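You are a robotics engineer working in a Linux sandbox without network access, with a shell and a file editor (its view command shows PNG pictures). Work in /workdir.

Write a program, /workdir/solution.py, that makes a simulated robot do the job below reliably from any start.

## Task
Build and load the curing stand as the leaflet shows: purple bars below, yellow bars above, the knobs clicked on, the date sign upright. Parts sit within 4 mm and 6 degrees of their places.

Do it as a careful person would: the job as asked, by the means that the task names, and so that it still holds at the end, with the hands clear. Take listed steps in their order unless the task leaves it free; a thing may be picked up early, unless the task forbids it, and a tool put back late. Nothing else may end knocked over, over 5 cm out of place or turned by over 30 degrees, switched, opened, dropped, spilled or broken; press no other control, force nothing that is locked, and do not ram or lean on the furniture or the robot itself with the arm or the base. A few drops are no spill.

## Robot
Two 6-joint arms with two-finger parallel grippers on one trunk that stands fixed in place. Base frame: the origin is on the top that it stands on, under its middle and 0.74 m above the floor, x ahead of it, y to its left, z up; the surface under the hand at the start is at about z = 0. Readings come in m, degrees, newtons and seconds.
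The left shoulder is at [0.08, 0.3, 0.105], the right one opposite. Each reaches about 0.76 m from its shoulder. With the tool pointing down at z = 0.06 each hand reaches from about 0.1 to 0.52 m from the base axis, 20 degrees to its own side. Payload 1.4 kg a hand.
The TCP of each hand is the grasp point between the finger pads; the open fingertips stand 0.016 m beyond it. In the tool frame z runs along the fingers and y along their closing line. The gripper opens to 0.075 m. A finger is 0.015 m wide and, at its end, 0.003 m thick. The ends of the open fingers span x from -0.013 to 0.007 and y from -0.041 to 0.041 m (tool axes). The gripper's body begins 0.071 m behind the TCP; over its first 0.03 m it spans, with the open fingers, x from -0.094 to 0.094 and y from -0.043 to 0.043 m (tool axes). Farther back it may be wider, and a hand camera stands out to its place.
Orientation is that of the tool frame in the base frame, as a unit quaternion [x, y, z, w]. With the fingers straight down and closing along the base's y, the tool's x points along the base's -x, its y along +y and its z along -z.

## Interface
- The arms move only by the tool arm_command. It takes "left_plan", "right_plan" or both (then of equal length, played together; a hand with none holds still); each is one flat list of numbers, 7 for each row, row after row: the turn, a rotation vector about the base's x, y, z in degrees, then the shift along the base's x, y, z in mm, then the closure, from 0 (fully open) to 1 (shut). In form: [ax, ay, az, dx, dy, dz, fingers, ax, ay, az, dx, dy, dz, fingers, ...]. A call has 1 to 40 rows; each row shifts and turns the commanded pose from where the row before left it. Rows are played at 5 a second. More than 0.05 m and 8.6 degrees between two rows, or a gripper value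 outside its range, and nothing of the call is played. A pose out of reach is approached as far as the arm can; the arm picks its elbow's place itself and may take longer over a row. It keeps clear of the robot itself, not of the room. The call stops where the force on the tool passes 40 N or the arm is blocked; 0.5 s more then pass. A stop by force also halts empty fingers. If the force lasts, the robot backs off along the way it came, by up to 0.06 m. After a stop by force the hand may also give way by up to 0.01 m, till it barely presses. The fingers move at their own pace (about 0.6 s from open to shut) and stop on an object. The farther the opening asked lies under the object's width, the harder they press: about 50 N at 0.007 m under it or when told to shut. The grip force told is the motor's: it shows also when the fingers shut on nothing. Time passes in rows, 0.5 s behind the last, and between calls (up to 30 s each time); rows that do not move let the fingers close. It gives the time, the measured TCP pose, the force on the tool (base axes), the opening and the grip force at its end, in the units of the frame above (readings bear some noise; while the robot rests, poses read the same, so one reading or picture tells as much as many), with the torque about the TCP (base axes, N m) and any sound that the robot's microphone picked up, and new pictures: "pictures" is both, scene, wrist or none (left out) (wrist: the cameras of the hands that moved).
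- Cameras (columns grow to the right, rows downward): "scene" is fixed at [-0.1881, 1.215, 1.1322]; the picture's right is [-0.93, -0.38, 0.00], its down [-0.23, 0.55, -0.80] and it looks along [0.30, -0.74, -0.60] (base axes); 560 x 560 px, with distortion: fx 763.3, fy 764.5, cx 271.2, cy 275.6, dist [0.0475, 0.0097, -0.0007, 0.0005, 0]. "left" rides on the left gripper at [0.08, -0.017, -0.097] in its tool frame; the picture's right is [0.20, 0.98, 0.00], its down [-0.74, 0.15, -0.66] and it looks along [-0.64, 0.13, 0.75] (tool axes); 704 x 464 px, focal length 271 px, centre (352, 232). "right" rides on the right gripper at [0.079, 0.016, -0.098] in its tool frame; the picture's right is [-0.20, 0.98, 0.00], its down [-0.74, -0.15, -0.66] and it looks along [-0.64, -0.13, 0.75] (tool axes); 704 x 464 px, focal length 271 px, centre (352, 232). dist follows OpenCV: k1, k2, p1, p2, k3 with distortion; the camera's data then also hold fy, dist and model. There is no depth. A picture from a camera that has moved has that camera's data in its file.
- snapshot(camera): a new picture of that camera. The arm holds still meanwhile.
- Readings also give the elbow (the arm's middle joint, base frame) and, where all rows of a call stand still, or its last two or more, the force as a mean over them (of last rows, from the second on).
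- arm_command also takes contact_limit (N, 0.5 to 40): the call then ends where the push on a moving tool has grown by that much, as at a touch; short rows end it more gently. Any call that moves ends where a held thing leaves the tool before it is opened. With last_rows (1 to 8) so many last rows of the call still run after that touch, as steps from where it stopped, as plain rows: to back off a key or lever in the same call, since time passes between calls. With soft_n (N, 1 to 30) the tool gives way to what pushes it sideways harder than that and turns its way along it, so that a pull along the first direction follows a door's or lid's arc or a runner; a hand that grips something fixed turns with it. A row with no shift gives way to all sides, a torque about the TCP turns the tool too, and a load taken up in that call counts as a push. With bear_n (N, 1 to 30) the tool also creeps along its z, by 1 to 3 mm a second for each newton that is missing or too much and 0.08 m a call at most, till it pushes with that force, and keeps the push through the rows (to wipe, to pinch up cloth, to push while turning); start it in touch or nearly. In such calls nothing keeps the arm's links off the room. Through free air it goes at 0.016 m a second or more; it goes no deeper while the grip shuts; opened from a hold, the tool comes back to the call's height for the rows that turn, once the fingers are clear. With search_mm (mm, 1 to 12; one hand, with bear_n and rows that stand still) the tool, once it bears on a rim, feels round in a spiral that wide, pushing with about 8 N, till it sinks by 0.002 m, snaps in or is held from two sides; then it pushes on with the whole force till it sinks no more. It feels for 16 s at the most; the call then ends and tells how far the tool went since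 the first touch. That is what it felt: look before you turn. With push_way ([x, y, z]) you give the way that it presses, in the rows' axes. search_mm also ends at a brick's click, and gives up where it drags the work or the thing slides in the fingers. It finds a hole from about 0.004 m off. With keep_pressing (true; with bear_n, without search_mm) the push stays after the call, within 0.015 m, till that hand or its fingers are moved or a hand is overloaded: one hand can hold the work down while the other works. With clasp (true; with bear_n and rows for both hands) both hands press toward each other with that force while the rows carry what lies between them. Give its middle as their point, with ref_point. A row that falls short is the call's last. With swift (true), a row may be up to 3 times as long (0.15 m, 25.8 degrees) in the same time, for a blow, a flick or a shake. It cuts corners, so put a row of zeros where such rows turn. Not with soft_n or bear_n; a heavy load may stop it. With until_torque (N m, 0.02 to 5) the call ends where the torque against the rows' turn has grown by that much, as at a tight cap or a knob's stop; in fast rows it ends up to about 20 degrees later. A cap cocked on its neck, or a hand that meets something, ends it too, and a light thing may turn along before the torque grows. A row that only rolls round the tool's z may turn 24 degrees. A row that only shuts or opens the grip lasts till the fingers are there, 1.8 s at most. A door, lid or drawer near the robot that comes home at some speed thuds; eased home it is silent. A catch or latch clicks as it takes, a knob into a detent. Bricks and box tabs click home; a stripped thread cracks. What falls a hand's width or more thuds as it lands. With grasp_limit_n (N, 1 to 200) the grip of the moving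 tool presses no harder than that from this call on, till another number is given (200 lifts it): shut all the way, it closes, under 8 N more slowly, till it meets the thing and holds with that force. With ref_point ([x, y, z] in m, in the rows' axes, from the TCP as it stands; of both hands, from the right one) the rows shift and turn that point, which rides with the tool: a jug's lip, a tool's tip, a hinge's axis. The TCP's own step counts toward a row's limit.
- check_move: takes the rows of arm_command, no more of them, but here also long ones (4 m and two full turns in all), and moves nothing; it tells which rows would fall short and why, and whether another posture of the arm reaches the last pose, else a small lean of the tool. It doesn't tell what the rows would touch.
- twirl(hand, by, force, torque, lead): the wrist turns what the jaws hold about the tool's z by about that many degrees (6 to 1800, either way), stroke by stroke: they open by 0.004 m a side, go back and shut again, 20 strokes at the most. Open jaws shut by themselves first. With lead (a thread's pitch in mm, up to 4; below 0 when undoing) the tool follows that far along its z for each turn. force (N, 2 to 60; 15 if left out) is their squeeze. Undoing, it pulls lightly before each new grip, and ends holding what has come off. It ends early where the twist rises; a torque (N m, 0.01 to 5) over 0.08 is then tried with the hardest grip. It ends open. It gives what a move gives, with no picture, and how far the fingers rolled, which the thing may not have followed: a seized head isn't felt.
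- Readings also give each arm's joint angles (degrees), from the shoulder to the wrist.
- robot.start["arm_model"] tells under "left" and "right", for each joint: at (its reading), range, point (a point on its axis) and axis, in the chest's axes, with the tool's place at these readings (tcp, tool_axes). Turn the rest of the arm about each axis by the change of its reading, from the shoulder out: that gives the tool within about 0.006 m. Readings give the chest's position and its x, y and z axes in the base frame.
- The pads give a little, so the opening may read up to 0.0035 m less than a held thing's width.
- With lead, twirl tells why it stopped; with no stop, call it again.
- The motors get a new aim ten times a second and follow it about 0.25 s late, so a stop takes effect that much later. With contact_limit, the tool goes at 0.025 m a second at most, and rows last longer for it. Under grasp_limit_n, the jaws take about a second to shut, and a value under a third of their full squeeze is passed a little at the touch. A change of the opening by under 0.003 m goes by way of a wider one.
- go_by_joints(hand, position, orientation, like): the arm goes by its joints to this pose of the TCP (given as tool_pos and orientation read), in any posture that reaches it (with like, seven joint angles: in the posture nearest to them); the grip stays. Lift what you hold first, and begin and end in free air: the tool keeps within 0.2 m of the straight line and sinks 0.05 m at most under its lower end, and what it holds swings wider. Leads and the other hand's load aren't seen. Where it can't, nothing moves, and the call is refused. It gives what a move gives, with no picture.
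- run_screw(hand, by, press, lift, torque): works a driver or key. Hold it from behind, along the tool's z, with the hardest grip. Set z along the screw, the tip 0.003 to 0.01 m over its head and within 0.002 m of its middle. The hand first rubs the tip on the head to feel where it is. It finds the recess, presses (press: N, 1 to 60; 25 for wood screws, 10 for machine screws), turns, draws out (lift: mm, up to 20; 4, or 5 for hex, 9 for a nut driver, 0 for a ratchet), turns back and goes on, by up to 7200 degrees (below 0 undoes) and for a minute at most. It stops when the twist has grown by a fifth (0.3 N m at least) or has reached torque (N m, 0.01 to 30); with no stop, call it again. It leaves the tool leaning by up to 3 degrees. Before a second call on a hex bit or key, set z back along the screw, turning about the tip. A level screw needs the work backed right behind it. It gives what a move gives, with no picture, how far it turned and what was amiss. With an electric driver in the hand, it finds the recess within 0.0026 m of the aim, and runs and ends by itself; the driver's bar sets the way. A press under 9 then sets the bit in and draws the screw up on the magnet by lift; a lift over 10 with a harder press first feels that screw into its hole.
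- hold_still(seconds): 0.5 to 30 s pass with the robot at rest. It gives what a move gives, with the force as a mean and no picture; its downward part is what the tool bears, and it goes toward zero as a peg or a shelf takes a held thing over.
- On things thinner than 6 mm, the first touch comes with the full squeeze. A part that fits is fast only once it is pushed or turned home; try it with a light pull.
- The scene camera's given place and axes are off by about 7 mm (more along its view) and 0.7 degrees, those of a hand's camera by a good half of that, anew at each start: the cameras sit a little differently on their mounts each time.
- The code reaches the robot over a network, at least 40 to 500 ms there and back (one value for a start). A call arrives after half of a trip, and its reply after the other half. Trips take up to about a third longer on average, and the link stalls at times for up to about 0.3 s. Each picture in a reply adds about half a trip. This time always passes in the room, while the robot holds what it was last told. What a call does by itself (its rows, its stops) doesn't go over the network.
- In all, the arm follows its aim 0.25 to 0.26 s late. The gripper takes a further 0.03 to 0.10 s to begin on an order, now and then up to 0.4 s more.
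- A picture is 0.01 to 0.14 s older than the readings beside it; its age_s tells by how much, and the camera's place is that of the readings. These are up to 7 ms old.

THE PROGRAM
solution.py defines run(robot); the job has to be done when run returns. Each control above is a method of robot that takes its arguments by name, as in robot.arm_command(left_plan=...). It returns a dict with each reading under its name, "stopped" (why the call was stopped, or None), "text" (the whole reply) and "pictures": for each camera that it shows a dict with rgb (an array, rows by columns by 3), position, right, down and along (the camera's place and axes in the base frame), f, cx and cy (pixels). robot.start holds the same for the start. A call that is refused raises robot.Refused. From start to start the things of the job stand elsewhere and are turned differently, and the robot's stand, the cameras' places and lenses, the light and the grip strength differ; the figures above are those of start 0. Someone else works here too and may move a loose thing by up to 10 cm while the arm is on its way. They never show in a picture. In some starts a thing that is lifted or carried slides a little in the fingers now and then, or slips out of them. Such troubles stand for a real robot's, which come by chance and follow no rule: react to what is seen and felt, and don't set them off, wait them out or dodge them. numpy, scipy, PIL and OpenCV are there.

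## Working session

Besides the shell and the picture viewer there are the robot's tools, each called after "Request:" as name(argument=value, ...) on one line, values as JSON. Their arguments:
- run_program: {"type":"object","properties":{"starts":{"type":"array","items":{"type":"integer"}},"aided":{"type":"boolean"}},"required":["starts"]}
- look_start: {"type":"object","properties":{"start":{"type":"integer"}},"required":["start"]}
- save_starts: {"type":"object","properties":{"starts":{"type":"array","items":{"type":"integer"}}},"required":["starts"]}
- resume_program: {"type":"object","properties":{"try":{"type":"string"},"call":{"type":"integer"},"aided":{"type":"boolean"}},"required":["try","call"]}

Start 0 reads:
t: 0.0
left_tool_pos: [0.3939, 0.2962, 0.1249]
left_orientation: [-0.002, 1.0, -0.003, -0.014]
left_ft_force: [0.2, 0.5, 0.8]
left_ft_torque: [0.03, 0.0, 0.02]
left_gripper_width: 0.075
left_grip_force: 0.0
left_joint angles: [0.4, 25.4, 0.0, 73.8, 82.5, 89.7, 0.6]
left_elbow: [0.1931, 0.2988, 0.3431]
right_tool_pos: [0.2163, -0.5148, 0.128]
right_orientation: [0.002, 1.0, -0.005, -0.002]
right_ft_force: [1.0, 0.1, 0.2]
right_ft_torque: [-0.04, 0.0, -0.01]
right_gripper_width: 0.075
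right_grip_force: 0.1
right_joint angles: [-46.7, 4.4, 0.0, 99.4, 76.0, 90.6, -46.5]
right_elbow: [0.0881, -0.329, 0.3681]
chest position: [0.0001, -0.0001, 0.1051]
chest axes: [[1.0, 0.0, 0.0], [0.0, 1.0, 0.0], [0.0, 0.0, 1.0]]
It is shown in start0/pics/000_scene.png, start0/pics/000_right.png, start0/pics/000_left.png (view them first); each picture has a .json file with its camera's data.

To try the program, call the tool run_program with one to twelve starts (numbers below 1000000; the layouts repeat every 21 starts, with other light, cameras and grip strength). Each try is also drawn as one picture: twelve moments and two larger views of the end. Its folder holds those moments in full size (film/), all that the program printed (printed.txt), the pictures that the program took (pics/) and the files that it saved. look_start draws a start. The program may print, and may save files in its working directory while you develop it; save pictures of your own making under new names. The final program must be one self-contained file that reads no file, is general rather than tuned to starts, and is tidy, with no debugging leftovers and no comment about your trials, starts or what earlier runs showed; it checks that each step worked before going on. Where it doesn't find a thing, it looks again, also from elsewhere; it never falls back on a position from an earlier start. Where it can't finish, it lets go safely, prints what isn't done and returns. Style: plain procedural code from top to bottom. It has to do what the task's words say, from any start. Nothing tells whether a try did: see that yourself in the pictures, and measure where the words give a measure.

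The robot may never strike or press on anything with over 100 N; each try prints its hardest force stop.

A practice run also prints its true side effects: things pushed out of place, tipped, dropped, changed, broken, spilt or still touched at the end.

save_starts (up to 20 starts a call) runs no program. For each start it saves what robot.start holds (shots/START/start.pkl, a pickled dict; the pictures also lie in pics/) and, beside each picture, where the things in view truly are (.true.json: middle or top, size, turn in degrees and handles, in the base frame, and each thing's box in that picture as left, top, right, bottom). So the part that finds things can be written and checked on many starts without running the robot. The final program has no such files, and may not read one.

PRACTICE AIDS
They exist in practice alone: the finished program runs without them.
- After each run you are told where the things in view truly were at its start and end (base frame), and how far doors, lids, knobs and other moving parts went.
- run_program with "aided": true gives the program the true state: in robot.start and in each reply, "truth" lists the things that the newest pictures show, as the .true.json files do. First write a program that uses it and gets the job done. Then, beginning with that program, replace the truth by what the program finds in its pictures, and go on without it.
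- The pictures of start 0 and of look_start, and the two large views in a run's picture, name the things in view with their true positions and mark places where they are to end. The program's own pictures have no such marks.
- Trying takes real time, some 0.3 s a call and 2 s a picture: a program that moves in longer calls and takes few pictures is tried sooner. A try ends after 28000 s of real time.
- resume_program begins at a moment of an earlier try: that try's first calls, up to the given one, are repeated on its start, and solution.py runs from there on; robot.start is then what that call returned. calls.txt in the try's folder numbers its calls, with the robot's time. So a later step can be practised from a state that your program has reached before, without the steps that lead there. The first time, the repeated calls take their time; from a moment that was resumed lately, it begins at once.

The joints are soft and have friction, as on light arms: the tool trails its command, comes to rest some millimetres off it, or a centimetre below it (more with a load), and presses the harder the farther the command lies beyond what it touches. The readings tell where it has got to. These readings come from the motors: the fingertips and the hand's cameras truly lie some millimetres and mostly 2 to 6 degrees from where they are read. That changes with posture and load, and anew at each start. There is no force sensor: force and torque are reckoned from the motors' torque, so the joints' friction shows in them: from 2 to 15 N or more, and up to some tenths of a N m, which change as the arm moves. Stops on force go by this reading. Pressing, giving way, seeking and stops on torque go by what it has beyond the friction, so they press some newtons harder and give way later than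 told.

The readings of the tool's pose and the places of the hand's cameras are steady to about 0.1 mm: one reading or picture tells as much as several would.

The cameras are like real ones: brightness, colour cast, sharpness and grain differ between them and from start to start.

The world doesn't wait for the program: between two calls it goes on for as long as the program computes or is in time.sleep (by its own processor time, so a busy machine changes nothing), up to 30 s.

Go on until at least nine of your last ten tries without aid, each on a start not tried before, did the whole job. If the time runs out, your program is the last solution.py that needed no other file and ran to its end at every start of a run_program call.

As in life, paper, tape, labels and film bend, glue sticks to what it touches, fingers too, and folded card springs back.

```bash
cd /workdir; ls -laR . | head -50; for f in start0/pics/*.json; do echo $f; cat $f; echo; done; nproc; free -g; python3 -c "import numpy, scipy, cv2, PIL; print(numpy.__version__, scipy.__version__, cv2.__version__, PIL.__version__)"; python3 --version
```

```text
.:
total 16
drwxr-xr-x  4 agent agent 4096 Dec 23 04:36 .
drwxr-xr-x 22 root  root  4096 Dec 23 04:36 ..
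drwxr-xr-x  2 agent agent 4096 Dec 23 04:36 pics
drwxr-xr-x  3 agent agent 4096 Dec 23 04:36 start0

./pics:
total 8
drwxr-xr-x 2 agent agent 4096 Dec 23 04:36 .
drwxr-xr-x 4 agent agent 4096 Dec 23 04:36 ..

./start0:
total 12
drwxr-xr-x 3 agent agent 4096 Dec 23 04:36 .
drwxr-xr-x 4 agent agent 4096 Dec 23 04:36 ..
drwxr-xr-x 2 agent agent 4096 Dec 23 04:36 pics

./start0/pics:
total 1344
drwxr-xr-x 2 agent agent   4096 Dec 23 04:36 .
drwxr-xr-x 3 agent agent   4096 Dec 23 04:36 ..
-rw-r--r-- 1 agent agent    199 Jan  1  1970 000_left.json
-rw-r--r-- 1 agent agent 519358 Jan  1  1970 000_left.png
-rw-r--r-- 1 agent agent    200 Jan  1  1970 000_right.json
-rw-r--r-- 1 agent agent 398891 Jan  1  1970 000_right.png
-rw-r--r-- 1 agent agent    276 Jan  1  1970 000_scene.json
-rw-r--r-- 1 agent agent 432728 Jan  1  1970 000_scene.png
start0/pics/000_left.json
{"position": [0.3168, 0.2796, 0.2242], "right": [-0.2048, 0.9788, -0.0005], "down": [0.7561, 0.1585, 0.6348], "along": [0.6215, 0.1296, -0.7726], "f": 270.8, "cx": 352.0, "cy": 232.0, "age_s": 0.035}
start0/pics/000_right.json
{"position": [0.1388, -0.4969, 0.2269], "right": [0.2086, 0.9779, -0.012], "down": [0.7393, -0.1496, 0.6565], "along": [0.6401, -0.1459, -0.7542], "f": 270.8, "cx": 352.0, "cy": 232.0, "age_s": 0.045}
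start0/pics/000_scene.json
{"position": [-0.1881, 1.215, 1.1322], "right": [-0.9257, -0.3782, 0.0], "down": [-0.2256, 0.5521, -0.8027], "along": [0.3036, -0.743, -0.5964], "f": 763.3, "cx": 271.2, "cy": 275.6, "fy": 764.5, "dist": [0.0475, 0.0097, -0.0007, 0.0005, 0], "model": "radial", "age_s": 0.095}
2
               total        used        free      shared  buff/cache   available
Mem:               3           0           3           0           0           3
Swap:              0           0           0
2.3.5 1.16.1 4.12.0 12.3.0
Python 3.13.15
```

View /workdir/start0/pics/000_scene.png

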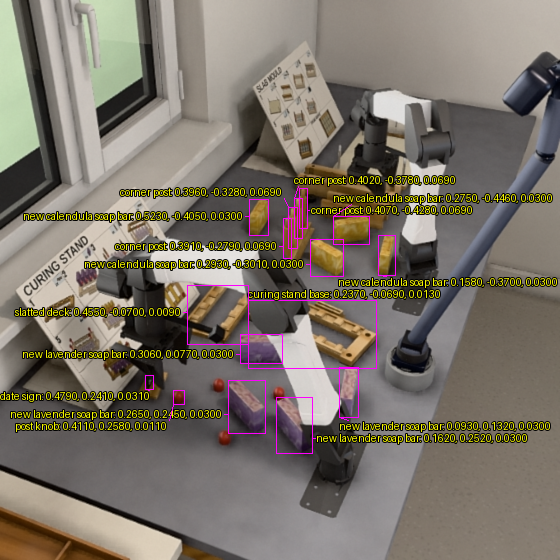

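View /workdir/start0/pics/000_left.png

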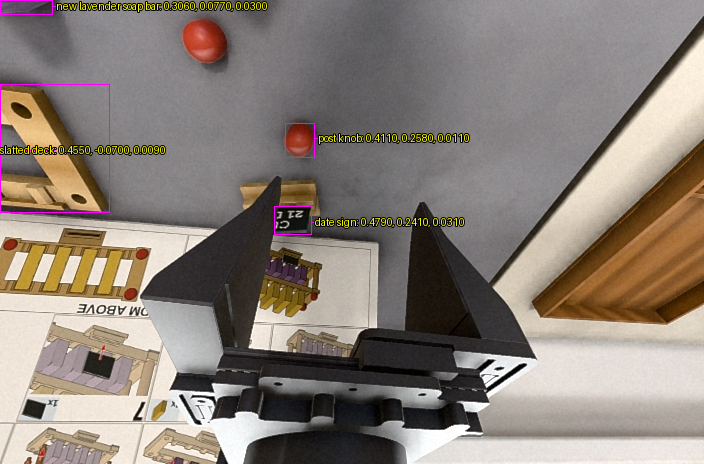

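View /workdir/start0/pics/000_right.png

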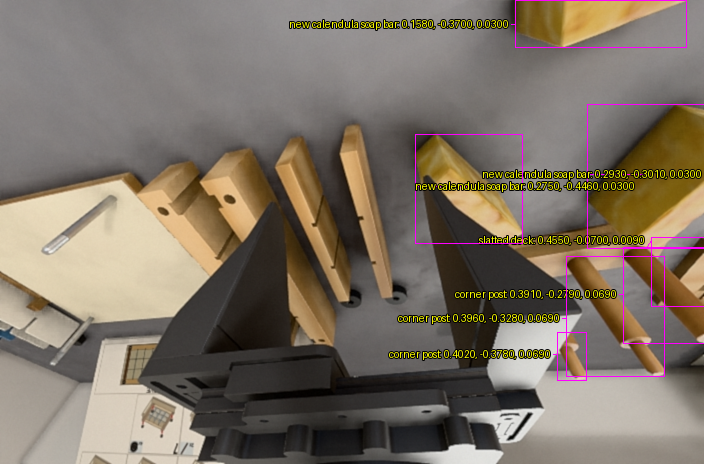

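Request:
save_starts(starts=[0,1,2,3,4,5,6,7,8,9,10,11,12,13,14,15,16,17,18,19])

```text
shots/0: start.pkl, pics/000_scene.true.json, pics/000_right.true.json, pics/000_left.true.json
shots/1: start.pkl, pics/000_scene.true.json, pics/000_right.true.json, pics/000_left.true.json
shots/2: start.pkl, pics/000_scene.true.json, pics/000_right.true.json, pics/000_left.true.json
shots/3: start.pkl, pics/000_scene.true.json, pics/000_right.true.json, pics/000_left.true.json
shots/4: start.pkl, pics/000_scene.true.json, pics/000_right.true.json, pics/000_left.true.json
shots/5: start.pkl, pics/000_scene.true.json, pics/000_right.true.json, pics/000_left.true.json
shots/6: start.pkl, pics/000_scene.true.json, pics/000_right.true.json, pics/000_left.true.json
shots/7: start.pkl, pics/000_scene.true.json, pics/000_right.true.json, pics/000_left.true.json
shots/8: start.pkl, pics/000_scene.true.json, pics/000_right.true.json, pics/000_left.true.json
shots/9: start.pkl, pics/000_scene.true.json, pics/000_right.true.json, pics/000_left.true.json
shots/10: start.pkl, pics/000_scene.true.json, pics/000_right.true.json, pics/000_left.true.json
shots/11: start.pkl, pics/000_scene.true.json, pics/000_right.true.json, pics/000_left.true.json
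shots/12: start.pkl, pics/000_scene.true.json, pics/000_right.true.json, pics/000_left.true.json
shots/13: start.pkl, pics/000_scene.true.json, pics/000_right.true.json, pics/000_left.true.json
shots/14: start.pkl, pics/000_scene.true.json, pics/000_right.true.json, pics/000_left.true.json
shots/15: start.pkl, pics/000_scene.true.json, pics/000_right.true.json, pics/000_left.true.json
shots/16: start.pkl, pics/000_scene.true.json, pics/000_right.true.json, pics/000_left.true.json
shots/17: start.pkl, pics/000_scene.true.json, pics/000_right.true.json, pics/000_left.true.json
shots/18: start.pkl, pics/000_scene.true.json, pics/000_right.true.json, pics/000_left.true.json
shots/19: start.pkl, pics/000_scene.true.json, pics/000_right.true.json, pics/000_left.true.json
```

Request:
look_start(start=1)

```text
t: 0.0
left_tool_pos: [0.3975, 0.2956, 0.1136]
left_orientation: [0.0, 1.0, -0.003, -0.006]
left_ft_force: [-1.0, 0.2, -0.2]
left_ft_torque: [0.02, 0.01, -0.01]
left_gripper_width: 0.0751
left_grip_force: 0.0
left_joint angles: [0.5, 25.2, 0.0, 76.4, 79.1, 89.6, 0.4]
left_elbow: [0.192, 0.299, 0.3439]
right_tool_pos: [0.2119, -0.5172, 0.1234]
right_orientation: [0.003, 1.0, -0.002, 0.002]
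right_ft_force: [0.3, 0.3, -0.1]
right_ft_torque: [0.03, 0.0, -0.01]
right_gripper_width: 0.0751
right_grip_force: 0.1
right_joint angles: [-48.0, 4.2, 0.0, 100.6, 75.0, 89.9, -47.8]
right_elbow: [0.086, -0.329, 0.3682]
chest position: [0.0, 0.0001, 0.1051]
chest axes: [[1.0, 0.0, 0.0], [0.0, 1.0, 0.0], [0.0, 0.0, 1.0]]
pictures: runs/002_start1/pics/000_scene.png, runs/002_start1/pics/000_right.png, runs/002_start1/pics/000_left.png
```

```bash
cd /workdir; ls shots/0 shots/0/pics; for f in shots/0/pics/*.true.json; do echo $f; python3 -c "
import json,sys
d=json.load(open('$f'))
if isinstance(d,list):
    for x in d: print(x)
else:
    print(json.dumps(d)[:6000])
"; done; python3 -c "
import pickle
s=pickle.load(open('shots/0/start.pkl','rb'))
for k,v in s.items():
    if k=='pictures':
        for c,p in v.items(): print(c,{a:(b.shape if hasattr(b,'shape') else b) for a,b in p.items()})
    else: print(k, v)
"
```

```text
shots/0:
pics
start.pkl

shots/0/pics:
000_left.json
000_left.png
000_left.true.json
000_right.json
000_right.png
000_right.true.json
000_scene.json
000_scene.png
000_scene.true.json
shots/0/pics/000_left.true.json
{"time_s": 0.0, "things": [{"name": "curing stand base", "centre": [0.237, -0.069, 0.013], "size": [0.272, 0.139, 0.026], "yaw": -12.0, "tilt": 0, "foot_top_z": [0.0, 0.026]}, {"name": "slatted deck", "centre": [0.455, -0.07, 0.009], "size": [0.272, 0.11, 0.018], "yaw": -90.0, "tilt": 0, "foot_top_z": [0.0, 0.018], "box": [0, 84, 109, 212]}, {"name": "corner post", "centre": [0.391, -0.279, 0.069], "size": [0.02, 0.02, 0.126], "yaw": -84.0, "tilt": 0, "foot_top_z": [0.006, 0.132]}, {"name": "corner post", "centre": [0.396, -0.328, 0.069], "size": [0.02, 0.02, 0.126], "yaw": -84.0, "tilt": 0, "foot_top_z": [0.006, 0.132]}, {"name": "corner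 post", "centre": [0.402, -0.378, 0.069], "size": [0.02, 0.02, 0.126], "yaw": -84.0, "tilt": 0, "foot_top_z": [0.006, 0.132]}, {"name": "corner post", "centre": [0.407, -0.428, 0.069], "size": [0.02, 0.02, 0.126], "yaw": -84.0, "tilt": 0, "foot_top_z": [0.006, 0.132]}, {"name": "new lavender soap bar", "centre": [0.306, 0.077, 0.03], "size": [0.089, 0.025, 0.06], "yaw": 24.0, "tilt": 0, "foot_top_z": [0.0, 0.06], "box": [0, 0, 52, 14]}, {"name": "new lavender soap bar", "centre": [0.093, 0.132, 0.03], "size": [0.089, 0.025, 0.06], "yaw": 101.0, "tilt": 0, "foot_top_z": [0.0, 0.06]}, {"name": "new lavender soap bar", "centre": [0.265, 0.245, 0.03], "size": [0.089, 0.025, 0.06], "yaw": -32.0, "tilt": 0, "foot_top_z": [0.0, 0.06]}, {"name": "new lavender soap bar", "centre": [0.162, 0.252, 0.03], "size": [0.089, 0.025, 0.06], "yaw": -36.0, "tilt": 0, "foot_top_z": [0.0, 0.06]}, {"name": "new calendula soap bar", "centre": [0.293, -0.301, 0.03], "size": [0.089, 0.025, 0.06], "yaw": 157.0, "tilt": 0, "foot_top_z": [0.0, 0.06]}, {"name": "new calendula soap bar", "centre": [0.158, -0.37, 0.03], "size": [0.089, 0.025, 0.06], "yaw": 98.0, "tilt": 0, "foot_top_z": [0.0, 0.06]}, {"name": "new calendula soap bar", "centre": [0.523, -0.405, 0.03], "size": [0.089, 0.025, 0.06], "yaw": -85.0, "tilt": 0, "foot_top_z": [0.0, 0.06]}, {"name": "new calendula soap bar", "centre": [0.275, -0.446, 0.03], "size": [0.089, 0.025, 0.06], "yaw": -142.0, "tilt": 0, "foot_top_z": [0.0, 0.06]}, {"name": "date sign", "centre": [0.479, 0.241, 0.031], "size": [0.06, 0.004, 0.045], "yaw": -79.0, "tilt": 0, "foot_top_z": [0.008, 0.053], "box": [274, 206, 311, 234]}, {"name": "post knob", "centre": [0.411, 0.258, 0.011], "size": [0.023, 0.023, 0.022], "yaw": 144.0, "tilt": 0, "foot_top_z": [0.0, 0.023], "box":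 [285, 123, 314, 157]}]}
shots/0/pics/000_right.true.json
{"time_s": 0.0, "things": [{"name": "curing stand base", "centre": [0.237, -0.069, 0.013], "size": [0.272, 0.139, 0.026], "yaw": -12.0, "tilt": 0, "foot_top_z": [0.0, 0.026]}, {"name": "slatted deck", "centre": [0.455, -0.07, 0.009], "size": [0.272, 0.11, 0.018], "yaw": -90.0, "tilt": 0, "foot_top_z": [0.0, 0.018], "box": [651, 237, 704, 306]}, {"name": "corner post", "centre": [0.391, -0.279, 0.069], "size": [0.02, 0.02, 0.126], "yaw": -84.0, "tilt": 0, "foot_top_z": [0.006, 0.132], "box": [623, 247, 704, 343]}, {"name": "corner post", "centre": [0.396, -0.328, 0.069], "size": [0.02, 0.02, 0.126], "yaw": -84.0, "tilt": 0, "foot_top_z": [0.006, 0.132], "box": [566, 256, 664, 376]}, {"name": "corner post", "centre": [0.402, -0.378, 0.069], "size": [0.02, 0.02, 0.126], "yaw": -84.0, "tilt": 0, "foot_top_z": [0.006, 0.132], "box": [557, 332, 586, 380]}, {"name": "corner post", "centre": [0.407, -0.428, 0.069], "size": [0.02, 0.02, 0.126], "yaw": -84.0, "tilt": 0, "foot_top_z": [0.006, 0.132]}, {"name": "new lavender soap bar", "centre": [0.306, 0.077, 0.03], "size": [0.089, 0.025, 0.06], "yaw": 24.0, "tilt": 0, "foot_top_z": [0.0, 0.06]}, {"name": "new lavender soap bar", "centre": [0.093, 0.132, 0.03], "size": [0.089, 0.025, 0.06], "yaw": 101.0, "tilt": 0, "foot_top_z": [0.0, 0.06]}, {"name": "new lavender soap bar", "centre": [0.265, 0.245, 0.03], "size": [0.089, 0.025, 0.06], "yaw": -32.0, "tilt": 0, "foot_top_z": [0.0, 0.06]}, {"name": "new lavender soap bar", "centre": [0.162, 0.252, 0.03], "size": [0.089, 0.025, 0.06], "yaw": -36.0, "tilt": 0, "foot_top_z": [0.0, 0.06]}, {"name": "new calendula soap bar", "centre": [0.293, -0.301, 0.03], "size": [0.089, 0.025, 0.06], "yaw": 157.0, "tilt": 0, "foot_top_z": [0.0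, 0.06], "box": [587, 104, 704, 248]}, {"name": "new calendula soap bar", "centre": [0.158, -0.37, 0.03], "size": [0.089, 0.025, 0.06], "yaw": 98.0, "tilt": 0, "foot_top_z": [0.0, 0.06], "box": [515, 0, 686, 47]}, {"name": "new calendula soap bar", "centre": [0.523, -0.405, 0.03], "size": [0.089, 0.025, 0.06], "yaw": -85.0, "tilt": 0, "foot_top_z": [0.0, 0.06]}, {"name": "new calendula soap bar", "centre": [0.275, -0.446, 0.03], "size": [0.089, 0.025, 0.06], "yaw": -142.0, "tilt": 0, "foot_top_z": [0.0, 0.06], "box": [415, 134, 522, 243]}, {"name": "date sign", "centre": [0.479, 0.241, 0.031], "size": [0.06, 0.004, 0.045], "yaw": -79.0, "tilt": 0, "foot_top_z": [0.008, 0.053]}, {"name": "post knob", "centre": [0.411, 0.258, 0.011], "size": [0.023, 0.023, 0.022], "yaw": 144.0, "tilt": 0, "foot_top_z": [0.0, 0.023]}]}
shots/0/pics/000_scene.true.json
{"time_s": 0.0, "things": [{"name": "curing stand base", "centre": [0.237, -0.069, 0.013], "size": [0.272, 0.139, 0.026], "yaw": -12.0, "tilt": 0, "foot_top_z": [0.0, 0.026], "box": [248, 300, 376, 368]}, {"name": "slatted deck", "centre": [0.455, -0.07, 0.009], "size": [0.272, 0.11, 0.018], "yaw": -90.0, "tilt": 0, "foot_top_z": [0.0, 0.018], "box": [187, 285, 248, 344]}, {"name": "corner post", "centre": [0.391, -0.279, 0.069], "size": [0.02, 0.02, 0.126], "yaw": -84.0, "tilt": 0, "foot_top_z": [0.006, 0.132], "box": [283, 218, 291, 258]}, {"name": "corner post", "centre": [0.396, -0.328, 0.069], "size": [0.02, 0.02, 0.126], "yaw": -84.0, "tilt": 0, "foot_top_z": [0.006, 0.132], "box": [288, 207, 297, 248]}, {"name": "corner post", "centre": [0.402, -0.378, 0.069], "size": [0.02, 0.02, 0.126], "yaw": -84.0, "tilt": 0, "foot_top_z": [0.006, 0.132], "box": [294, 198, 302, 238]}, {"name": "corner post", "centre": [0.407, -0.428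, 0.069], "size": [0.02, 0.02, 0.126], "yaw": -84.0, "tilt": 0, "foot_top_z": [0.006, 0.132], "box": [299, 188, 307, 228]}, {"name": "new lavender soap bar", "centre": [0.306, 0.077, 0.03], "size": [0.089, 0.025, 0.06], "yaw": 24.0, "tilt": 0, "foot_top_z": [0.0, 0.06], "box": [240, 334, 282, 363]}, {"name": "new lavender soap bar", "centre": [0.093, 0.132, 0.03], "size": [0.089, 0.025, 0.06], "yaw": 101.0, "tilt": 0, "foot_top_z": [0.0, 0.06], "box": [339, 367, 358, 417]}, {"name": "new lavender soap bar", "centre": [0.265, 0.245, 0.03], "size": [0.089, 0.025, 0.06], "yaw": -32.0, "tilt": 0, "foot_top_z": [0.0, 0.06], "box": [228, 380, 265, 433]}, {"name": "new lavender soap bar", "centre": [0.162, 0.252, 0.03], "size": [0.089, 0.025, 0.06], "yaw": -36.0, "tilt": 0, "foot_top_z": [0.0, 0.06], "box": [276, 397, 312, 453]}, {"name": "new calendula soap bar", "centre": [0.293, -0.301, 0.03], "size": [0.089, 0.025, 0.06], "yaw": 157.0, "tilt": 0, "foot_top_z": [0.0, 0.06], "box": [310, 239, 343, 276]}, {"name": "new calendula soap bar", "centre": [0.158, -0.37, 0.03], "size": [0.089, 0.025, 0.06], "yaw": 98.0, "tilt": 0, "foot_top_z": [0.0, 0.06], "box": [378, 235, 395, 275]}, {"name": "new calendula soap bar", "centre": [0.523, -0.405, 0.03], "size": [0.089, 0.025, 0.06], "yaw": -85.0, "tilt": 0, "foot_top_z": [0.0, 0.06], "box": [249, 199, 268, 235]}, {"name": "new calendula soap bar", "centre": [0.275, -0.446, 0.03], "size": [0.089, 0.025, 0.06], "yaw": -142.0, "tilt": 0, "foot_top_z": [0.0, 0.06], "box": [333, 216, 369, 244]}, {"name": "date sign", "centre": [0.479, 0.241, 0.031], "size": [0.06, 0.004, 0.045], "yaw": -79.0, "tilt": 0, "foot_top_z": [0.008, 0.053], "box": [145, 375, 153, 389]}, {"name": "post knob", "centre": [0.411, 0.258, 0.011], "size": [0.023, 0.023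, 0.022], "yaw": 144.0, "tilt": 0, "foot_top_z": [0.0, 0.023], "box": [173, 390, 184, 404]}]}
stopped None
text t: 0.0
left_tool_pos: [0.3939, 0.2962, 0.1249]
left_orientation: [-0.002, 1.0, -0.003, -0.014]
left_ft_force: [0.2, 0.5, 0.8]
left_ft_torque: [0.03, 0.0, 0.02]
left_gripper_width: 0.075
left_grip_force: 0.0
left_joint angles: [0.4, 25.4, 0.0, 73.8, 82.5, 89.7, 0.6]
left_elbow: [0.1931, 0.2988, 0.3431]
right_tool_pos: [0.2163, -0.5148, 0.128]
right_orientation: [0.002, 1.0, -0.005, -0.002]
right_ft_force: [1.0, 0.1, 0.2]
right_ft_torque: [-0.04, 0.0, -0.01]
right_gripper_width: 0.075
right_grip_force: 0.1
right_joint angles: [-46.7, 4.4, 0.0, 99.4, 76.0, 90.6, -46.5]
right_elbow: [0.0881, -0.329, 0.3681]
chest position: [0.0001, -0.0001, 0.1051]
chest axes: [[1.0, 0.0, 0.0], [0.0, 1.0, 0.0], [0.0, 0.0, 1.0]]
t 0.0
left_tool_pos [0.3939, 0.2962, 0.1249]
left_orientation [-0.002, 1.0, -0.003, -0.014]
left_ft_force [0.2, 0.5, 0.8]
left_ft_torque [0.03, 0.0, 0.02]
left_gripper_width 0.075
left_grip_force 0.0
left_joint angles [0.4, 25.4, 0.0, 73.8, 82.5, 89.7, 0.6]
left_elbow [0.1931, 0.2988, 0.3431]
right_tool_pos [0.2163, -0.5148, 0.128]
right_orientation [0.002, 1.0, -0.005, -0.002]
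right_ft_force [1.0, 0.1, 0.2]
right_ft_torque [-0.04, 0.0, -0.01]
right_gripper_width 0.075
right_grip_force 0.1
right_joint angles [-46.7, 4.4, 0.0, 99.4, 76.0, 90.6, -46.5]
right_elbow [0.0881, -0.329, 0.3681]
chest position [0.0001, -0.0001, 0.1051]
chest axes [[1.0, 0.0, 0.0], [0.0, 1.0, 0.0], [0.0, 0.0, 1.0]]
scene {'position': (3,), 'right': (3,), 'down': (3,), 'along': (3,), 'f': 763.3, 'cx': 271.2, 'cy': 275.6, 'fy': 764.5, 'dist': (5,), 'model': 'radial', 'age_s': 0.095, 'rgb': (560, 560, 3)}
right {'position': (3,), 'right': (3,), 'down': (3,), 'along': (3,), 'f': 270.8, 'cx': 352.0, 'cy': 232.0, 'age_s': 0.045, 'rgb': (464, 704, 3)}
left {'position': (3,), 'right': (3,), 'down': (3,), 'along': (3,), 'f': 270.8, 'cx': 352.0, 'cy': 232.0, 'age_s': 0.035, 'rgb': (464, 704, 3)}
arm_model {'left': {'at': [0.41, 25.41, 0.0, 73.75, 82.47, 89.68, 0.65], 'range': [[-148.0, 173.0], [-88.0, 118.0], [0.0, 0.0], [2.0, 175.0], [-88.0, 88.0], [2.0, 178.0], [-118.0, 118.0]], 'point': [[0.06, 0.3, -0.0409], [0.08, 0.2998, 0.0], [0.08, 0.2998, 0.0], [0.1933, 0.299, 0.2385], [0.4447, 0.2972, 0.2587], [0.4821, 0.297, 0.1836], [0.4416, 0.2971, 0.1495]], 'axis': [[0.0, 0.0, -1.0], [0.0071, 1.0, 0.0], [0.0, 0.0, 0.0], [0.0071, 1.0, 0.0], [0.0071, 1.0, 0.0], [0.9996, -0.0071, -0.0284], [0.0285, 0.0053, 0.9996]], 'slides': [False, False, False, False, False, False, False], 'tcp': [0.3939, 0.2962, 0.0198], 'tool_axes': [[-0.9996, -0.0042, 0.0285], [-0.0044, 1.0, -0.0052], [-0.0285, -0.0053, -0.9996]]}, 'right': {'at': [-46.71, 4.37, 0.0, 99.36, 75.96, 90.57, -46.49], 'range': [[-148.0, 173.0], [-88.0, 118.0], [0.0, 0.0], [2.0, 175.0], [-88.0, 88.0], [2.0, 178.0], [-118.0, 118.0]], 'point': [[0.06, -0.3, -0.0409], [0.0737, -0.3145, 0.0], [0.0737, -0.3145, 0.0], [0.0875, -0.3292, 0.2633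], [0.2605, -0.5128, 0.2634], [0.2878, -0.5418, 0.1896], [0.2606, -0.5135, 0.1541]], 'axis': [[0.0, 0.0, 1.0], [0.7279, 0.6857, 0.0], [0.0, 0.0, 0.0], [0.7279, 0.6857, 0.0], [0.7279, 0.6857, 0.0], [-0.6857, 0.7278, -0.0054], [-0.0035, -0.0107, -0.9999]], 'slides': [False, False, False, False, False, False, False], 'tcp': [0.2162, -0.5147, 0.0232], 'tool_axes': [[-1.0, 0.0037, 0.0034], [0.0037, 0.9999, -0.0107], [-0.0035, -0.0107, -0.9999]]}}
```

View /workdir/runs/002_start1/pics/000_scene.png

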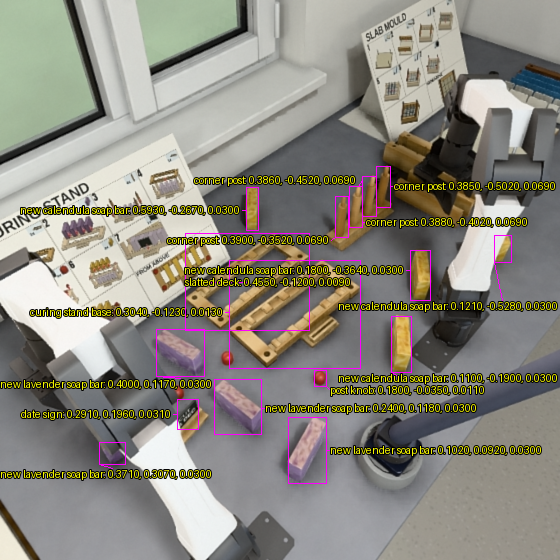

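```bash
cd /workdir; mkdir -p dev tmp; cat > dev/summ.py <<'E'
import json,pickle,numpy as np
from PIL import Image
for s in range(20):
    st=pickle.load(open(f'shots/{s}/start.pkl','rb'))
    th={}
    for c in ['scene','left','right']:
        for t in json.load(open(f'shots/{s}/pics/000_{c}.true.json'))['things']:
            th[(t['name'],tuple(t['centre']))]=t
    p=st['pictures']['scene']
    print('---',s,'cam',p['position'],p['along'],p['f'],p['rgb'].shape,'L',st['left_tool_pos'],'R',st['right_tool_pos'])
    by={}
    for (n,c),t in th.items(): by.setdefault(n,[]).append(f"({c[0]:.3f},{c[1]:.3f},{c[2]:.3f}|{t['yaw']:.0f})")
    for n,v in by.items(): print('  ',n[:14],' '.join(v))
ims=[Image.open(f'shots/{s}/pics/000_scene.png').convert('RGB') for s in range(20)]
for k in range(0,20,6):
    M=Image.new('RGB',(560*3,560*2))
    for i,im in enumerate(ims[k:k+6]): M.paste(im,(560*(i%3),560*(i//3)))
    M.save(f'tmp/m{k//6}.png')
E
python3 dev/summ.py
```

```text
--- 0 cam [-0.1881  1.215   1.1322] [ 0.3036 -0.743  -0.5964] 763.3 (560, 560, 3) L [0.3939, 0.2962, 0.1249] R [0.2163, -0.5148, 0.128]
   curing stand b (0.237,-0.069,0.013|-12)
   slatted deck (0.455,-0.070,0.009|-90)
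   corner post (0.391,-0.279,0.069|-84) (0.396,-0.328,0.069|-84) (0.402,-0.378,0.069|-84) (0.407,-0.428,0.069|-84)
   new lavender s (0.306,0.077,0.030|24) (0.093,0.132,0.030|101) (0.265,0.245,0.030|-32) (0.162,0.252,0.030|-36)
   new calendula  (0.293,-0.301,0.030|157) (0.158,-0.370,0.030|98) (0.523,-0.405,0.030|-85) (0.275,-0.446,0.030|-142)
   date sign (0.479,0.241,0.031|-79)
   post knob (0.411,0.258,0.011|144)
--- 1 cam [-0.1023  0.3771  0.8677] [ 0.4443 -0.4758 -0.7591] 519.3 (560, 560, 3) L [0.3975, 0.2956, 0.1136] R [0.2119, -0.5172, 0.1234]
   curing stand b (0.304,-0.123,0.013|-93)
   slatted deck (0.455,-0.120,0.009|-90)
   corner post (0.390,-0.352,0.069|-92) (0.388,-0.402,0.069|-92) (0.386,-0.452,0.069|-92) (0.385,-0.502,0.069|-92)
   new lavender s (0.102,0.092,0.030|104) (0.240,0.118,0.030|-176) (0.400,0.117,0.030|11) (0.371,0.307,0.030|169)
   new calendula  (0.180,-0.364,0.030|-53) (0.110,-0.190,0.030|126) (0.593,-0.267,0.030|-46) (0.121,-0.528,0.030|43)
   date sign (0.291,0.196,0.031|-83)
   post knob (0.180,-0.035,0.011|-93)
--- 2 cam [0.0192 0.191  1.1431] [ 0.2044 -0.008  -0.9789] 509.7 (560, 560, 3) L [0.3957, 0.2963, 0.115] R [0.397, -0.2959, 0.1208]
   curing stand b (0.301,0.176,0.013|-87)
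   slatted deck (0.455,0.180,0.009|-90)
   corner post (0.409,-0.049,0.069|-95) (0.404,-0.099,0.069|-95) (0.400,-0.149,0.069|-95) (0.395,-0.199,0.069|-95)
   new lavender s (0.271,0.372,0.030|-9) (0.418,0.393,0.030|-127) (0.229,0.437,0.030|13) (0.176,0.538,0.030|-109)
   new calendula  (0.111,0.038,0.030|-5) (0.507,-0.025,0.030|-83) (0.141,-0.131,0.030|-24) (0.258,-0.159,0.030|117)
   date sign (0.328,0.469,0.031|-73)
   post knob (0.446,0.558,0.011|133)
--- 3 cam [-0.639   1.3087  0.719 ] [ 0.5747 -0.7404 -0.3487] 763.3 (560, 560, 3) L [0.3975, 0.2959, 0.1218] R [0.304, -0.2962, 0.127]
   curing stand b (0.169,0.027,0.013|-102)
   slatted deck (0.455,0.030,0.009|-90)
   corner post (0.394,-0.154,0.069|-93) (0.391,-0.204,0.069|-93) (0.388,-0.254,0.069|-93) (0.385,-0.304,0.069|-93)
   new lavender s (0.319,0.217,0.030|8) (0.319,0.293,0.030|50) (0.329,0.090,0.030|109) (0.186,0.366,0.030|-10)
   new calendula  (0.582,-0.138,0.030|150) (0.348,-0.065,0.030|72) (0.256,-0.238,0.030|-27) (0.280,-0.159,0.030|4)
   date sign (0.317,0.418,0.031|-107)
   post knob (0.591,0.004,0.011|113)
--- 4 cam [-0.4842 -0.6761  0.9457] [ 0.5194  0.6187 -0.5895] 604.6 (560, 560, 3) L [0.1885, 0.6279, 0.1196] R [0.3971, -0.2963, 0.1263]
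   curing stand b (0.302,0.203,0.013|-89)
   slatted deck (0.448,0.237,0.009|89)
   corner post (0.494,0.047,0.069|-109) (0.478,0.000,0.069|-109) (0.463,-0.048,0.069|-109) (0.447,-0.095,0.069|-109)
   new lavender s (0.413,0.431,0.030|6) (0.265,0.524,0.030|-156) (0.171,0.609,0.030|-2) (0.049,0.495,0.030|-107)
   new calendula  (0.234,0.034,0.030|2) (0.319,-0.053,0.030|-154) (0.124,-0.083,0.030|101) (0.215,-0.047,0.030|-106)
   date sign (0.479,0.515,0.031|-74)
   post knob (0.265,0.451,0.011|-97)
--- 5 cam [-0.0636 -0.4786  0.9424] [ 0.4311  0.3103 -0.8472] 557.1 (560, 560, 3) L [0.3974, 0.2957, 0.1202] R [0.2117, -0.5178, 0.1245]
   curing stand b (0.304,-0.119,0.013|-85)
   slatted deck (0.455,-0.120,0.009|-90)
   corner post (0.400,-0.352,0.069|-93) (0.396,-0.402,0.069|-95) (0.392,-0.452,0.069|-95) (0.388,-0.501,0.069|-95)
   new lavender s (0.251,0.115,0.030|81) (0.470,0.115,0.030|124) (0.437,0.324,0.030|-51) (0.304,0.274,0.030|-33)
   new calendula  (0.173,-0.117,0.030|-72) (0.194,-0.406,0.030|170) (0.505,-0.449,0.030|178) (0.284,-0.539,0.030|1)
   date sign (0.394,0.227,0.031|-93)
   post knob (0.086,-0.041,0.011|129)
--- 6 cam [-0.1199 -0.9344  1.0509] [ 0.2704  0.6106 -0.7443] 739.7 (560, 560, 3) L [0.3951, 0.2957, 0.1153] R [0.3969, -0.2967, 0.1206]
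   curing stand b (0.299,-0.126,0.013|-95)
   slatted deck (0.455,-0.120,0.009|-90)
   corner post (0.427,-0.312,0.069|-92) (0.417,-0.363,0.069|-101) (0.407,-0.412,0.069|-101) (0.397,-0.461,0.069|-101)
   new lavender s (0.321,0.079,0.030|6) (0.104,0.099,0.030|-74) (0.223,0.148,0.030|159) (0.271,0.321,0.030|-23)
   new calendula  (0.156,-0.206,0.030|-69) (0.546,-0.244,0.030|84) (0.248,-0.344,0.030|41) (0.160,-0.513,0.030|12)
   date sign (0.400,0.226,0.031|-77)
   post knob (0.177,0.056,0.011|-151)
--- 7 cam [-0.4378 -0.9431  1.5519] [ 0.3745  0.4746 -0.7965] 763.3 (560, 560, 3) L [0.3962, 0.2958, 0.1173] R [0.1952, -0.6207, 0.1262]
   curing stand b (0.312,-0.078,0.013|-90)
   slatted deck (0.455,-0.070,0.009|-90)
   corner post (0.411,-0.282,0.069|-97) (0.405,-0.331,0.069|-97) (0.398,-0.381,0.069|-97) (0.392,-0.430,0.069|-97)
   new lavender s (0.176,0.018,0.030|1) (0.290,0.161,0.030|9) (0.080,0.005,0.030|-98) (0.211,0.390,0.030|68)
   new calendula  (0.301,-0.357,0.030|78) (0.230,-0.303,0.030|-64) (0.218,-0.474,0.030|-3) (0.512,-0.368,0.030|174)
   date sign (0.407,0.214,0.031|-109)
   post knob (0.493,0.242,0.011|-76)
--- 8 cam [0.0634 0.8625 0.8306] [ 0.2137 -0.6445 -0.7342] 474.9 (560, 560, 3) L [0.1884, 0.6284, 0.1148] R [0.397, -0.2959, 0.121]
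   curing stand b (0.307,0.184,0.013|-91)
   slatted deck (0.455,0.180,0.009|-90)
   corner post (0.400,-0.010,0.069|-90) (0.400,-0.060,0.069|-90) (0.400,-0.110,0.069|-90) (0.400,-0.160,0.069|-90)
   new lavender s (0.304,0.351,0.030|2) (0.177,0.388,0.030|4) (0.130,0.513,0.030|66) (0.418,0.395,0.030|-74)
   new calendula  (0.621,0.060,0.030|29) (0.307,-0.054,0.030|-7) (0.111,-0.041,0.030|141)
   date sign (0.440,0.529,0.031|-88)
   post knob (0.467,0.597,0.011|69) (0.488,0.373,0.011|-174)
--- 9 cam [0.0923 0.3389 0.9356] [ 0.1954 -0.5392 -0.8192] 499.0 (560, 560, 3) L [0.3969, 0.2957, 0.1254] R [0.1896, -0.6264, 0.1244]
   curing stand b (0.312,-0.211,0.013|-88)
   slatted deck (0.455,-0.220,0.009|-90)
   corner post (0.405,-0.457,0.069|-90) (0.406,-0.507,0.069|-90) (0.406,-0.557,0.069|-90) (0.406,-0.607,0.069|-90)
   new lavender s (0.272,-0.027,0.030|9) (0.273,0.022,0.030|0) (0.161,-0.155,0.030|78) (0.302,0.124,0.030|-131)
   new calendula  (0.618,-0.394,0.030|85) (0.590,-0.273,0.030|168) (0.183,-0.478,0.030|-163) (0.241,-0.577,0.030|-96)
   date sign (0.479,0.016,0.031|-76)
   post knob (0.415,-0.007,0.011|9)
--- 10 cam [-0.1512 -0.3196  0.9211] [ 0.3935  0.4591 -0.7965] 555.9 (560, 560, 3) L [0.3974, 0.2957, 0.1101] R [0.3971, -0.2958, 0.1244]
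   curing stand b (0.274,0.178,0.013|-96)
   slatted deck (0.455,0.180,0.009|-90)
   corner post (0.422,-0.020,0.069|-93) (0.420,-0.070,0.069|-93) (0.417,-0.120,0.069|-93) (0.415,-0.170,0.069|-93)
   new lavender s (0.326,0.358,0.030|4) (0.270,0.455,0.030|-93) (0.342,0.590,0.030|-3) (0.149,0.525,0.030|83)
   new calendula  (0.066,-0.142,0.030|-139) (0.289,-0.101,0.030|8) (0.124,0.001,0.030|-2) (0.273,-0.178,0.030|-47)
   date sign (0.367,0.489,0.031|-69)
   post knob (0.206,0.358,0.011|149)
--- 11 cam [-0.0931 -0.4986  0.8652] [ 0.2526  0.661  -0.7065] 444.5 (560, 560, 3) L [0.3942, 0.2956, 0.1154] R [0.397, -0.2959, 0.1207]
   curing stand b (0.211,0.331,0.013|-96)
   slatted deck (0.398,0.306,0.009|-91)
   corner post (0.362,0.096,0.069|-104) (0.349,0.047,0.069|-104) (0.337,-0.001,0.069|-104) (0.324,-0.049,0.069|-104)
   new lavender s (0.138,0.568,0.030|-167) (0.242,0.591,0.030|-57) (-0.013,0.522,0.030|-80) (0.339,0.562,0.030|-99)
   new calendula  (0.188,-0.076,0.030|-21) (0.108,0.085,0.030|-27) (0.131,0.003,0.030|14) (0.574,0.139,0.030|-121)
   post knob (0.415,0.526,0.011|123) (0.386,0.641,0.011|-171)
--- 12 cam [-0.0716  0.2398  0.9378] [ 0.3388 -0.4178 -0.843 ] 447.8 (560, 560, 3) L [0.3986, 0.2956, 0.1167] R [0.1881, -0.6281, 0.1279]
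   curing stand b (0.290,-0.230,0.013|-89)
   slatted deck (0.444,-0.204,0.009|-90)
   corner post (0.401,-0.411,0.069|-92) (0.399,-0.461,0.069|-92) (0.398,-0.511,0.069|-92) (0.396,-0.561,0.069|-92)
   new lavender s (0.089,-0.068,0.030|-65) (0.190,0.037,0.030|92) (0.265,0.041,0.030|-88) (0.181,0.191,0.030|-42)
   new calendula  (0.321,-0.630,0.030|2) (0.053,-0.511,0.030|106) (0.185,-0.438,0.030|-59) (0.605,-0.373,0.030|19)
   date sign (0.337,0.007,0.031|-74)
   post knob (0.319,0.223,0.011|-42)
--- 13 cam [-0.4775 -0.8078  0.9823] [ 0.5468  0.5307 -0.6476] 675.4 (560, 560, 3) L [0.3952, 0.2963, 0.1152] R [0.3963, -0.2959, 0.1208]
   curing stand b (0.313,-0.033,0.013|90)
   slatted deck (0.455,-0.120,0.009|-90)
   corner post (0.400,-0.309,0.069|-89) (0.400,-0.360,0.069|-90) (0.400,-0.410,0.069|-90) (0.400,-0.460,0.069|-90)
   new lavender s (0.360,0.296,0.030|-165) (0.464,0.126,0.030|82) (0.145,0.080,0.030|93) (0.203,0.231,0.030|-23)
   new calendula  (0.303,-0.515,0.030|134) (0.274,-0.333,0.030|-55) (0.559,-0.233,0.030|67) (0.156,-0.418,0.030|86)
   date sign (0.400,0.185,0.031|-83)
   post knob (0.097,0.165,0.011|166)
--- 14 cam [-0.1504  0.7302  1.2294] [ 0.2888 -0.5058 -0.8129] 708.0 (560, 560, 3) L [0.3986, 0.2961, 0.117] R [0.3984, -0.2959, 0.1196]
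   curing stand b (0.304,-0.003,0.013|-92)
   slatted deck (0.452,-0.009,0.009|-90)
   corner post (0.324,-0.190,0.069|-87) (0.327,-0.240,0.069|-87) (0.330,-0.290,0.069|-87) (0.333,-0.339,0.069|-87)
   new lavender s (0.256,0.434,0.030|20) (0.426,0.408,0.030|159) (0.170,0.195,0.030|-82) (0.168,0.304,0.030|-86)
   new calendula  (0.130,-0.206,0.030|106) (0.148,0.005,0.030|78) (0.212,-0.329,0.030|-152) (0.510,-0.291,0.030|70)
   date sign (0.291,0.344,0.031|-67)
   post knob (0.463,0.171,0.011|79)
--- 15 cam [-0.0624  0.2853  0.9221] [ 0.3696 -0.4446 -0.8159] 463.2 (560, 560, 3) L [0.3966, 0.2952, 0.1196] R [0.1612, -0.5389, 0.1242]
   curing stand b (0.278,-0.210,0.013|-84)
   slatted deck (0.454,-0.180,0.009|-91)
   corner post (0.398,-0.409,0.069|-89) (0.399,-0.459,0.069|-89) (0.400,-0.509,0.069|-89) (0.401,-0.559,0.069|-89)
   new lavender s (0.274,-0.021,0.030|0) (0.273,0.022,0.030|0) (0.236,0.124,0.030|-140) (0.378,0.213,0.030|3)
   new calendula  (0.155,-0.433,0.030|120) (0.508,-0.463,0.030|35) (0.254,-0.473,0.030|-168) (0.167,-0.547,0.030|28)
   date sign (0.358,0.106,0.031|-93)
   post knob (0.443,0.088,0.011|109)
--- 16 cam [-0.5012  0.9853  0.6376] [ 0.6404 -0.6501 -0.4089] 742.0 (560, 560, 3) L [0.398, 0.2961, 0.1124] R [0.3985, -0.2972, 0.1211]
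   curing stand b (0.307,0.086,0.013|-91)
   slatted deck (0.456,0.069,0.009|-87)
   corner post (0.393,-0.132,0.069|-97) (0.387,-0.182,0.069|-97) (0.382,-0.231,0.069|-97) (0.376,-0.281,0.069|-97)
   new lavender s (0.139,0.157,0.030|-62) (0.267,0.282,0.030|-5) (0.459,0.475,0.030|-105) (0.147,0.449,0.030|28)
   new calendula  (0.272,-0.153,0.030|-11) (0.120,-0.026,0.030|-31) (0.552,-0.239,0.030|4) (0.166,-0.251,0.030|118)
   date sign (0.341,0.378,0.031|-54)
   post knob (0.463,0.258,0.011|118)
--- 17 cam [-0.2621  1.2388  1.4209] [ 0.2954 -0.5827 -0.7571] 763.3 (560, 560, 3) L [0.3963, 0.2962, 0.1155] R [0.3975, -0.2958, 0.1212]
   curing stand b (0.295,0.178,0.013|-82)
   slatted deck (0.454,0.165,0.009|-90)
   corner post (0.389,-0.108,0.069|-88) (0.391,-0.158,0.069|-88) (0.393,-0.208,0.069|-88)
   new lavender s (0.264,0.387,0.030|90) (0.211,0.427,0.030|-103) (0.455,0.541,0.030|92) (0.132,0.625,0.030|-95)
   new calendula  (0.278,-0.014,0.030|2) (0.257,-0.088,0.030|9) (0.151,-0.115,0.030|51) (0.527,-0.036,0.030|-7)
   date sign (0.371,0.496,0.031|-72)
   post knob (0.387,0.379,0.011|56) (0.286,0.621,0.011|-151)
--- 18 cam [-0.4793 -0.6803  0.8079] [ 0.6047  0.5875 -0.5377] 685.7 (560, 560, 3) L [0.3972, 0.2959, 0.1252] R [0.3952, -0.2958, 0.1228]
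   curing stand b (0.261,0.119,0.013|-93)
   slatted deck (0.433,0.046,0.009|-81)
   corner post (0.434,-0.147,0.069|-93) (0.431,-0.197,0.069|-93) (0.429,-0.247,0.069|-93) (0.426,-0.297,0.069|-93)
   new lavender s (0.142,0.307,0.030|-97) (0.409,0.327,0.030|-6) (0.433,0.492,0.030|-27) (0.142,0.521,0.030|-161)
   new calendula  (0.138,-0.141,0.030|90) (0.204,-0.093,0.030|-52) (0.246,-0.177,0.030|-6) (0.607,-0.109,0.030|66)
   date sign (0.412,0.405,0.031|-95)
   post knob (0.302,0.316,0.011|99)
--- 19 cam [-0.5325 -0.5046  1.066 ] [ 0.5202  0.5577 -0.6468] 699.6 (560, 560, 3) L [0.1888, 0.6286, 0.1188] R [0.3976, -0.2961, 0.1258]
   curing stand b (0.296,0.278,0.013|-89)
   slatted deck (0.452,0.321,0.009|-89)
   corner post (0.414,0.079,0.069|-78) (0.424,0.030,0.069|-78) (0.434,-0.019,0.069|-78) (0.444,-0.068,0.069|-78)
   new lavender s (0.147,0.388,0.030|51) (0.329,0.465,0.030|6) (0.147,0.590,0.030|-154) (0.217,0.712,0.030|-60)
   new calendula  (0.280,0.068,0.030|150) (0.325,-0.080,0.030|109) (0.119,0.012,0.030|-64) (0.068,0.134,0.030|82)
   date sign (0.375,0.616,0.031|-106)
   post knob (0.398,0.536,0.011|29)
```

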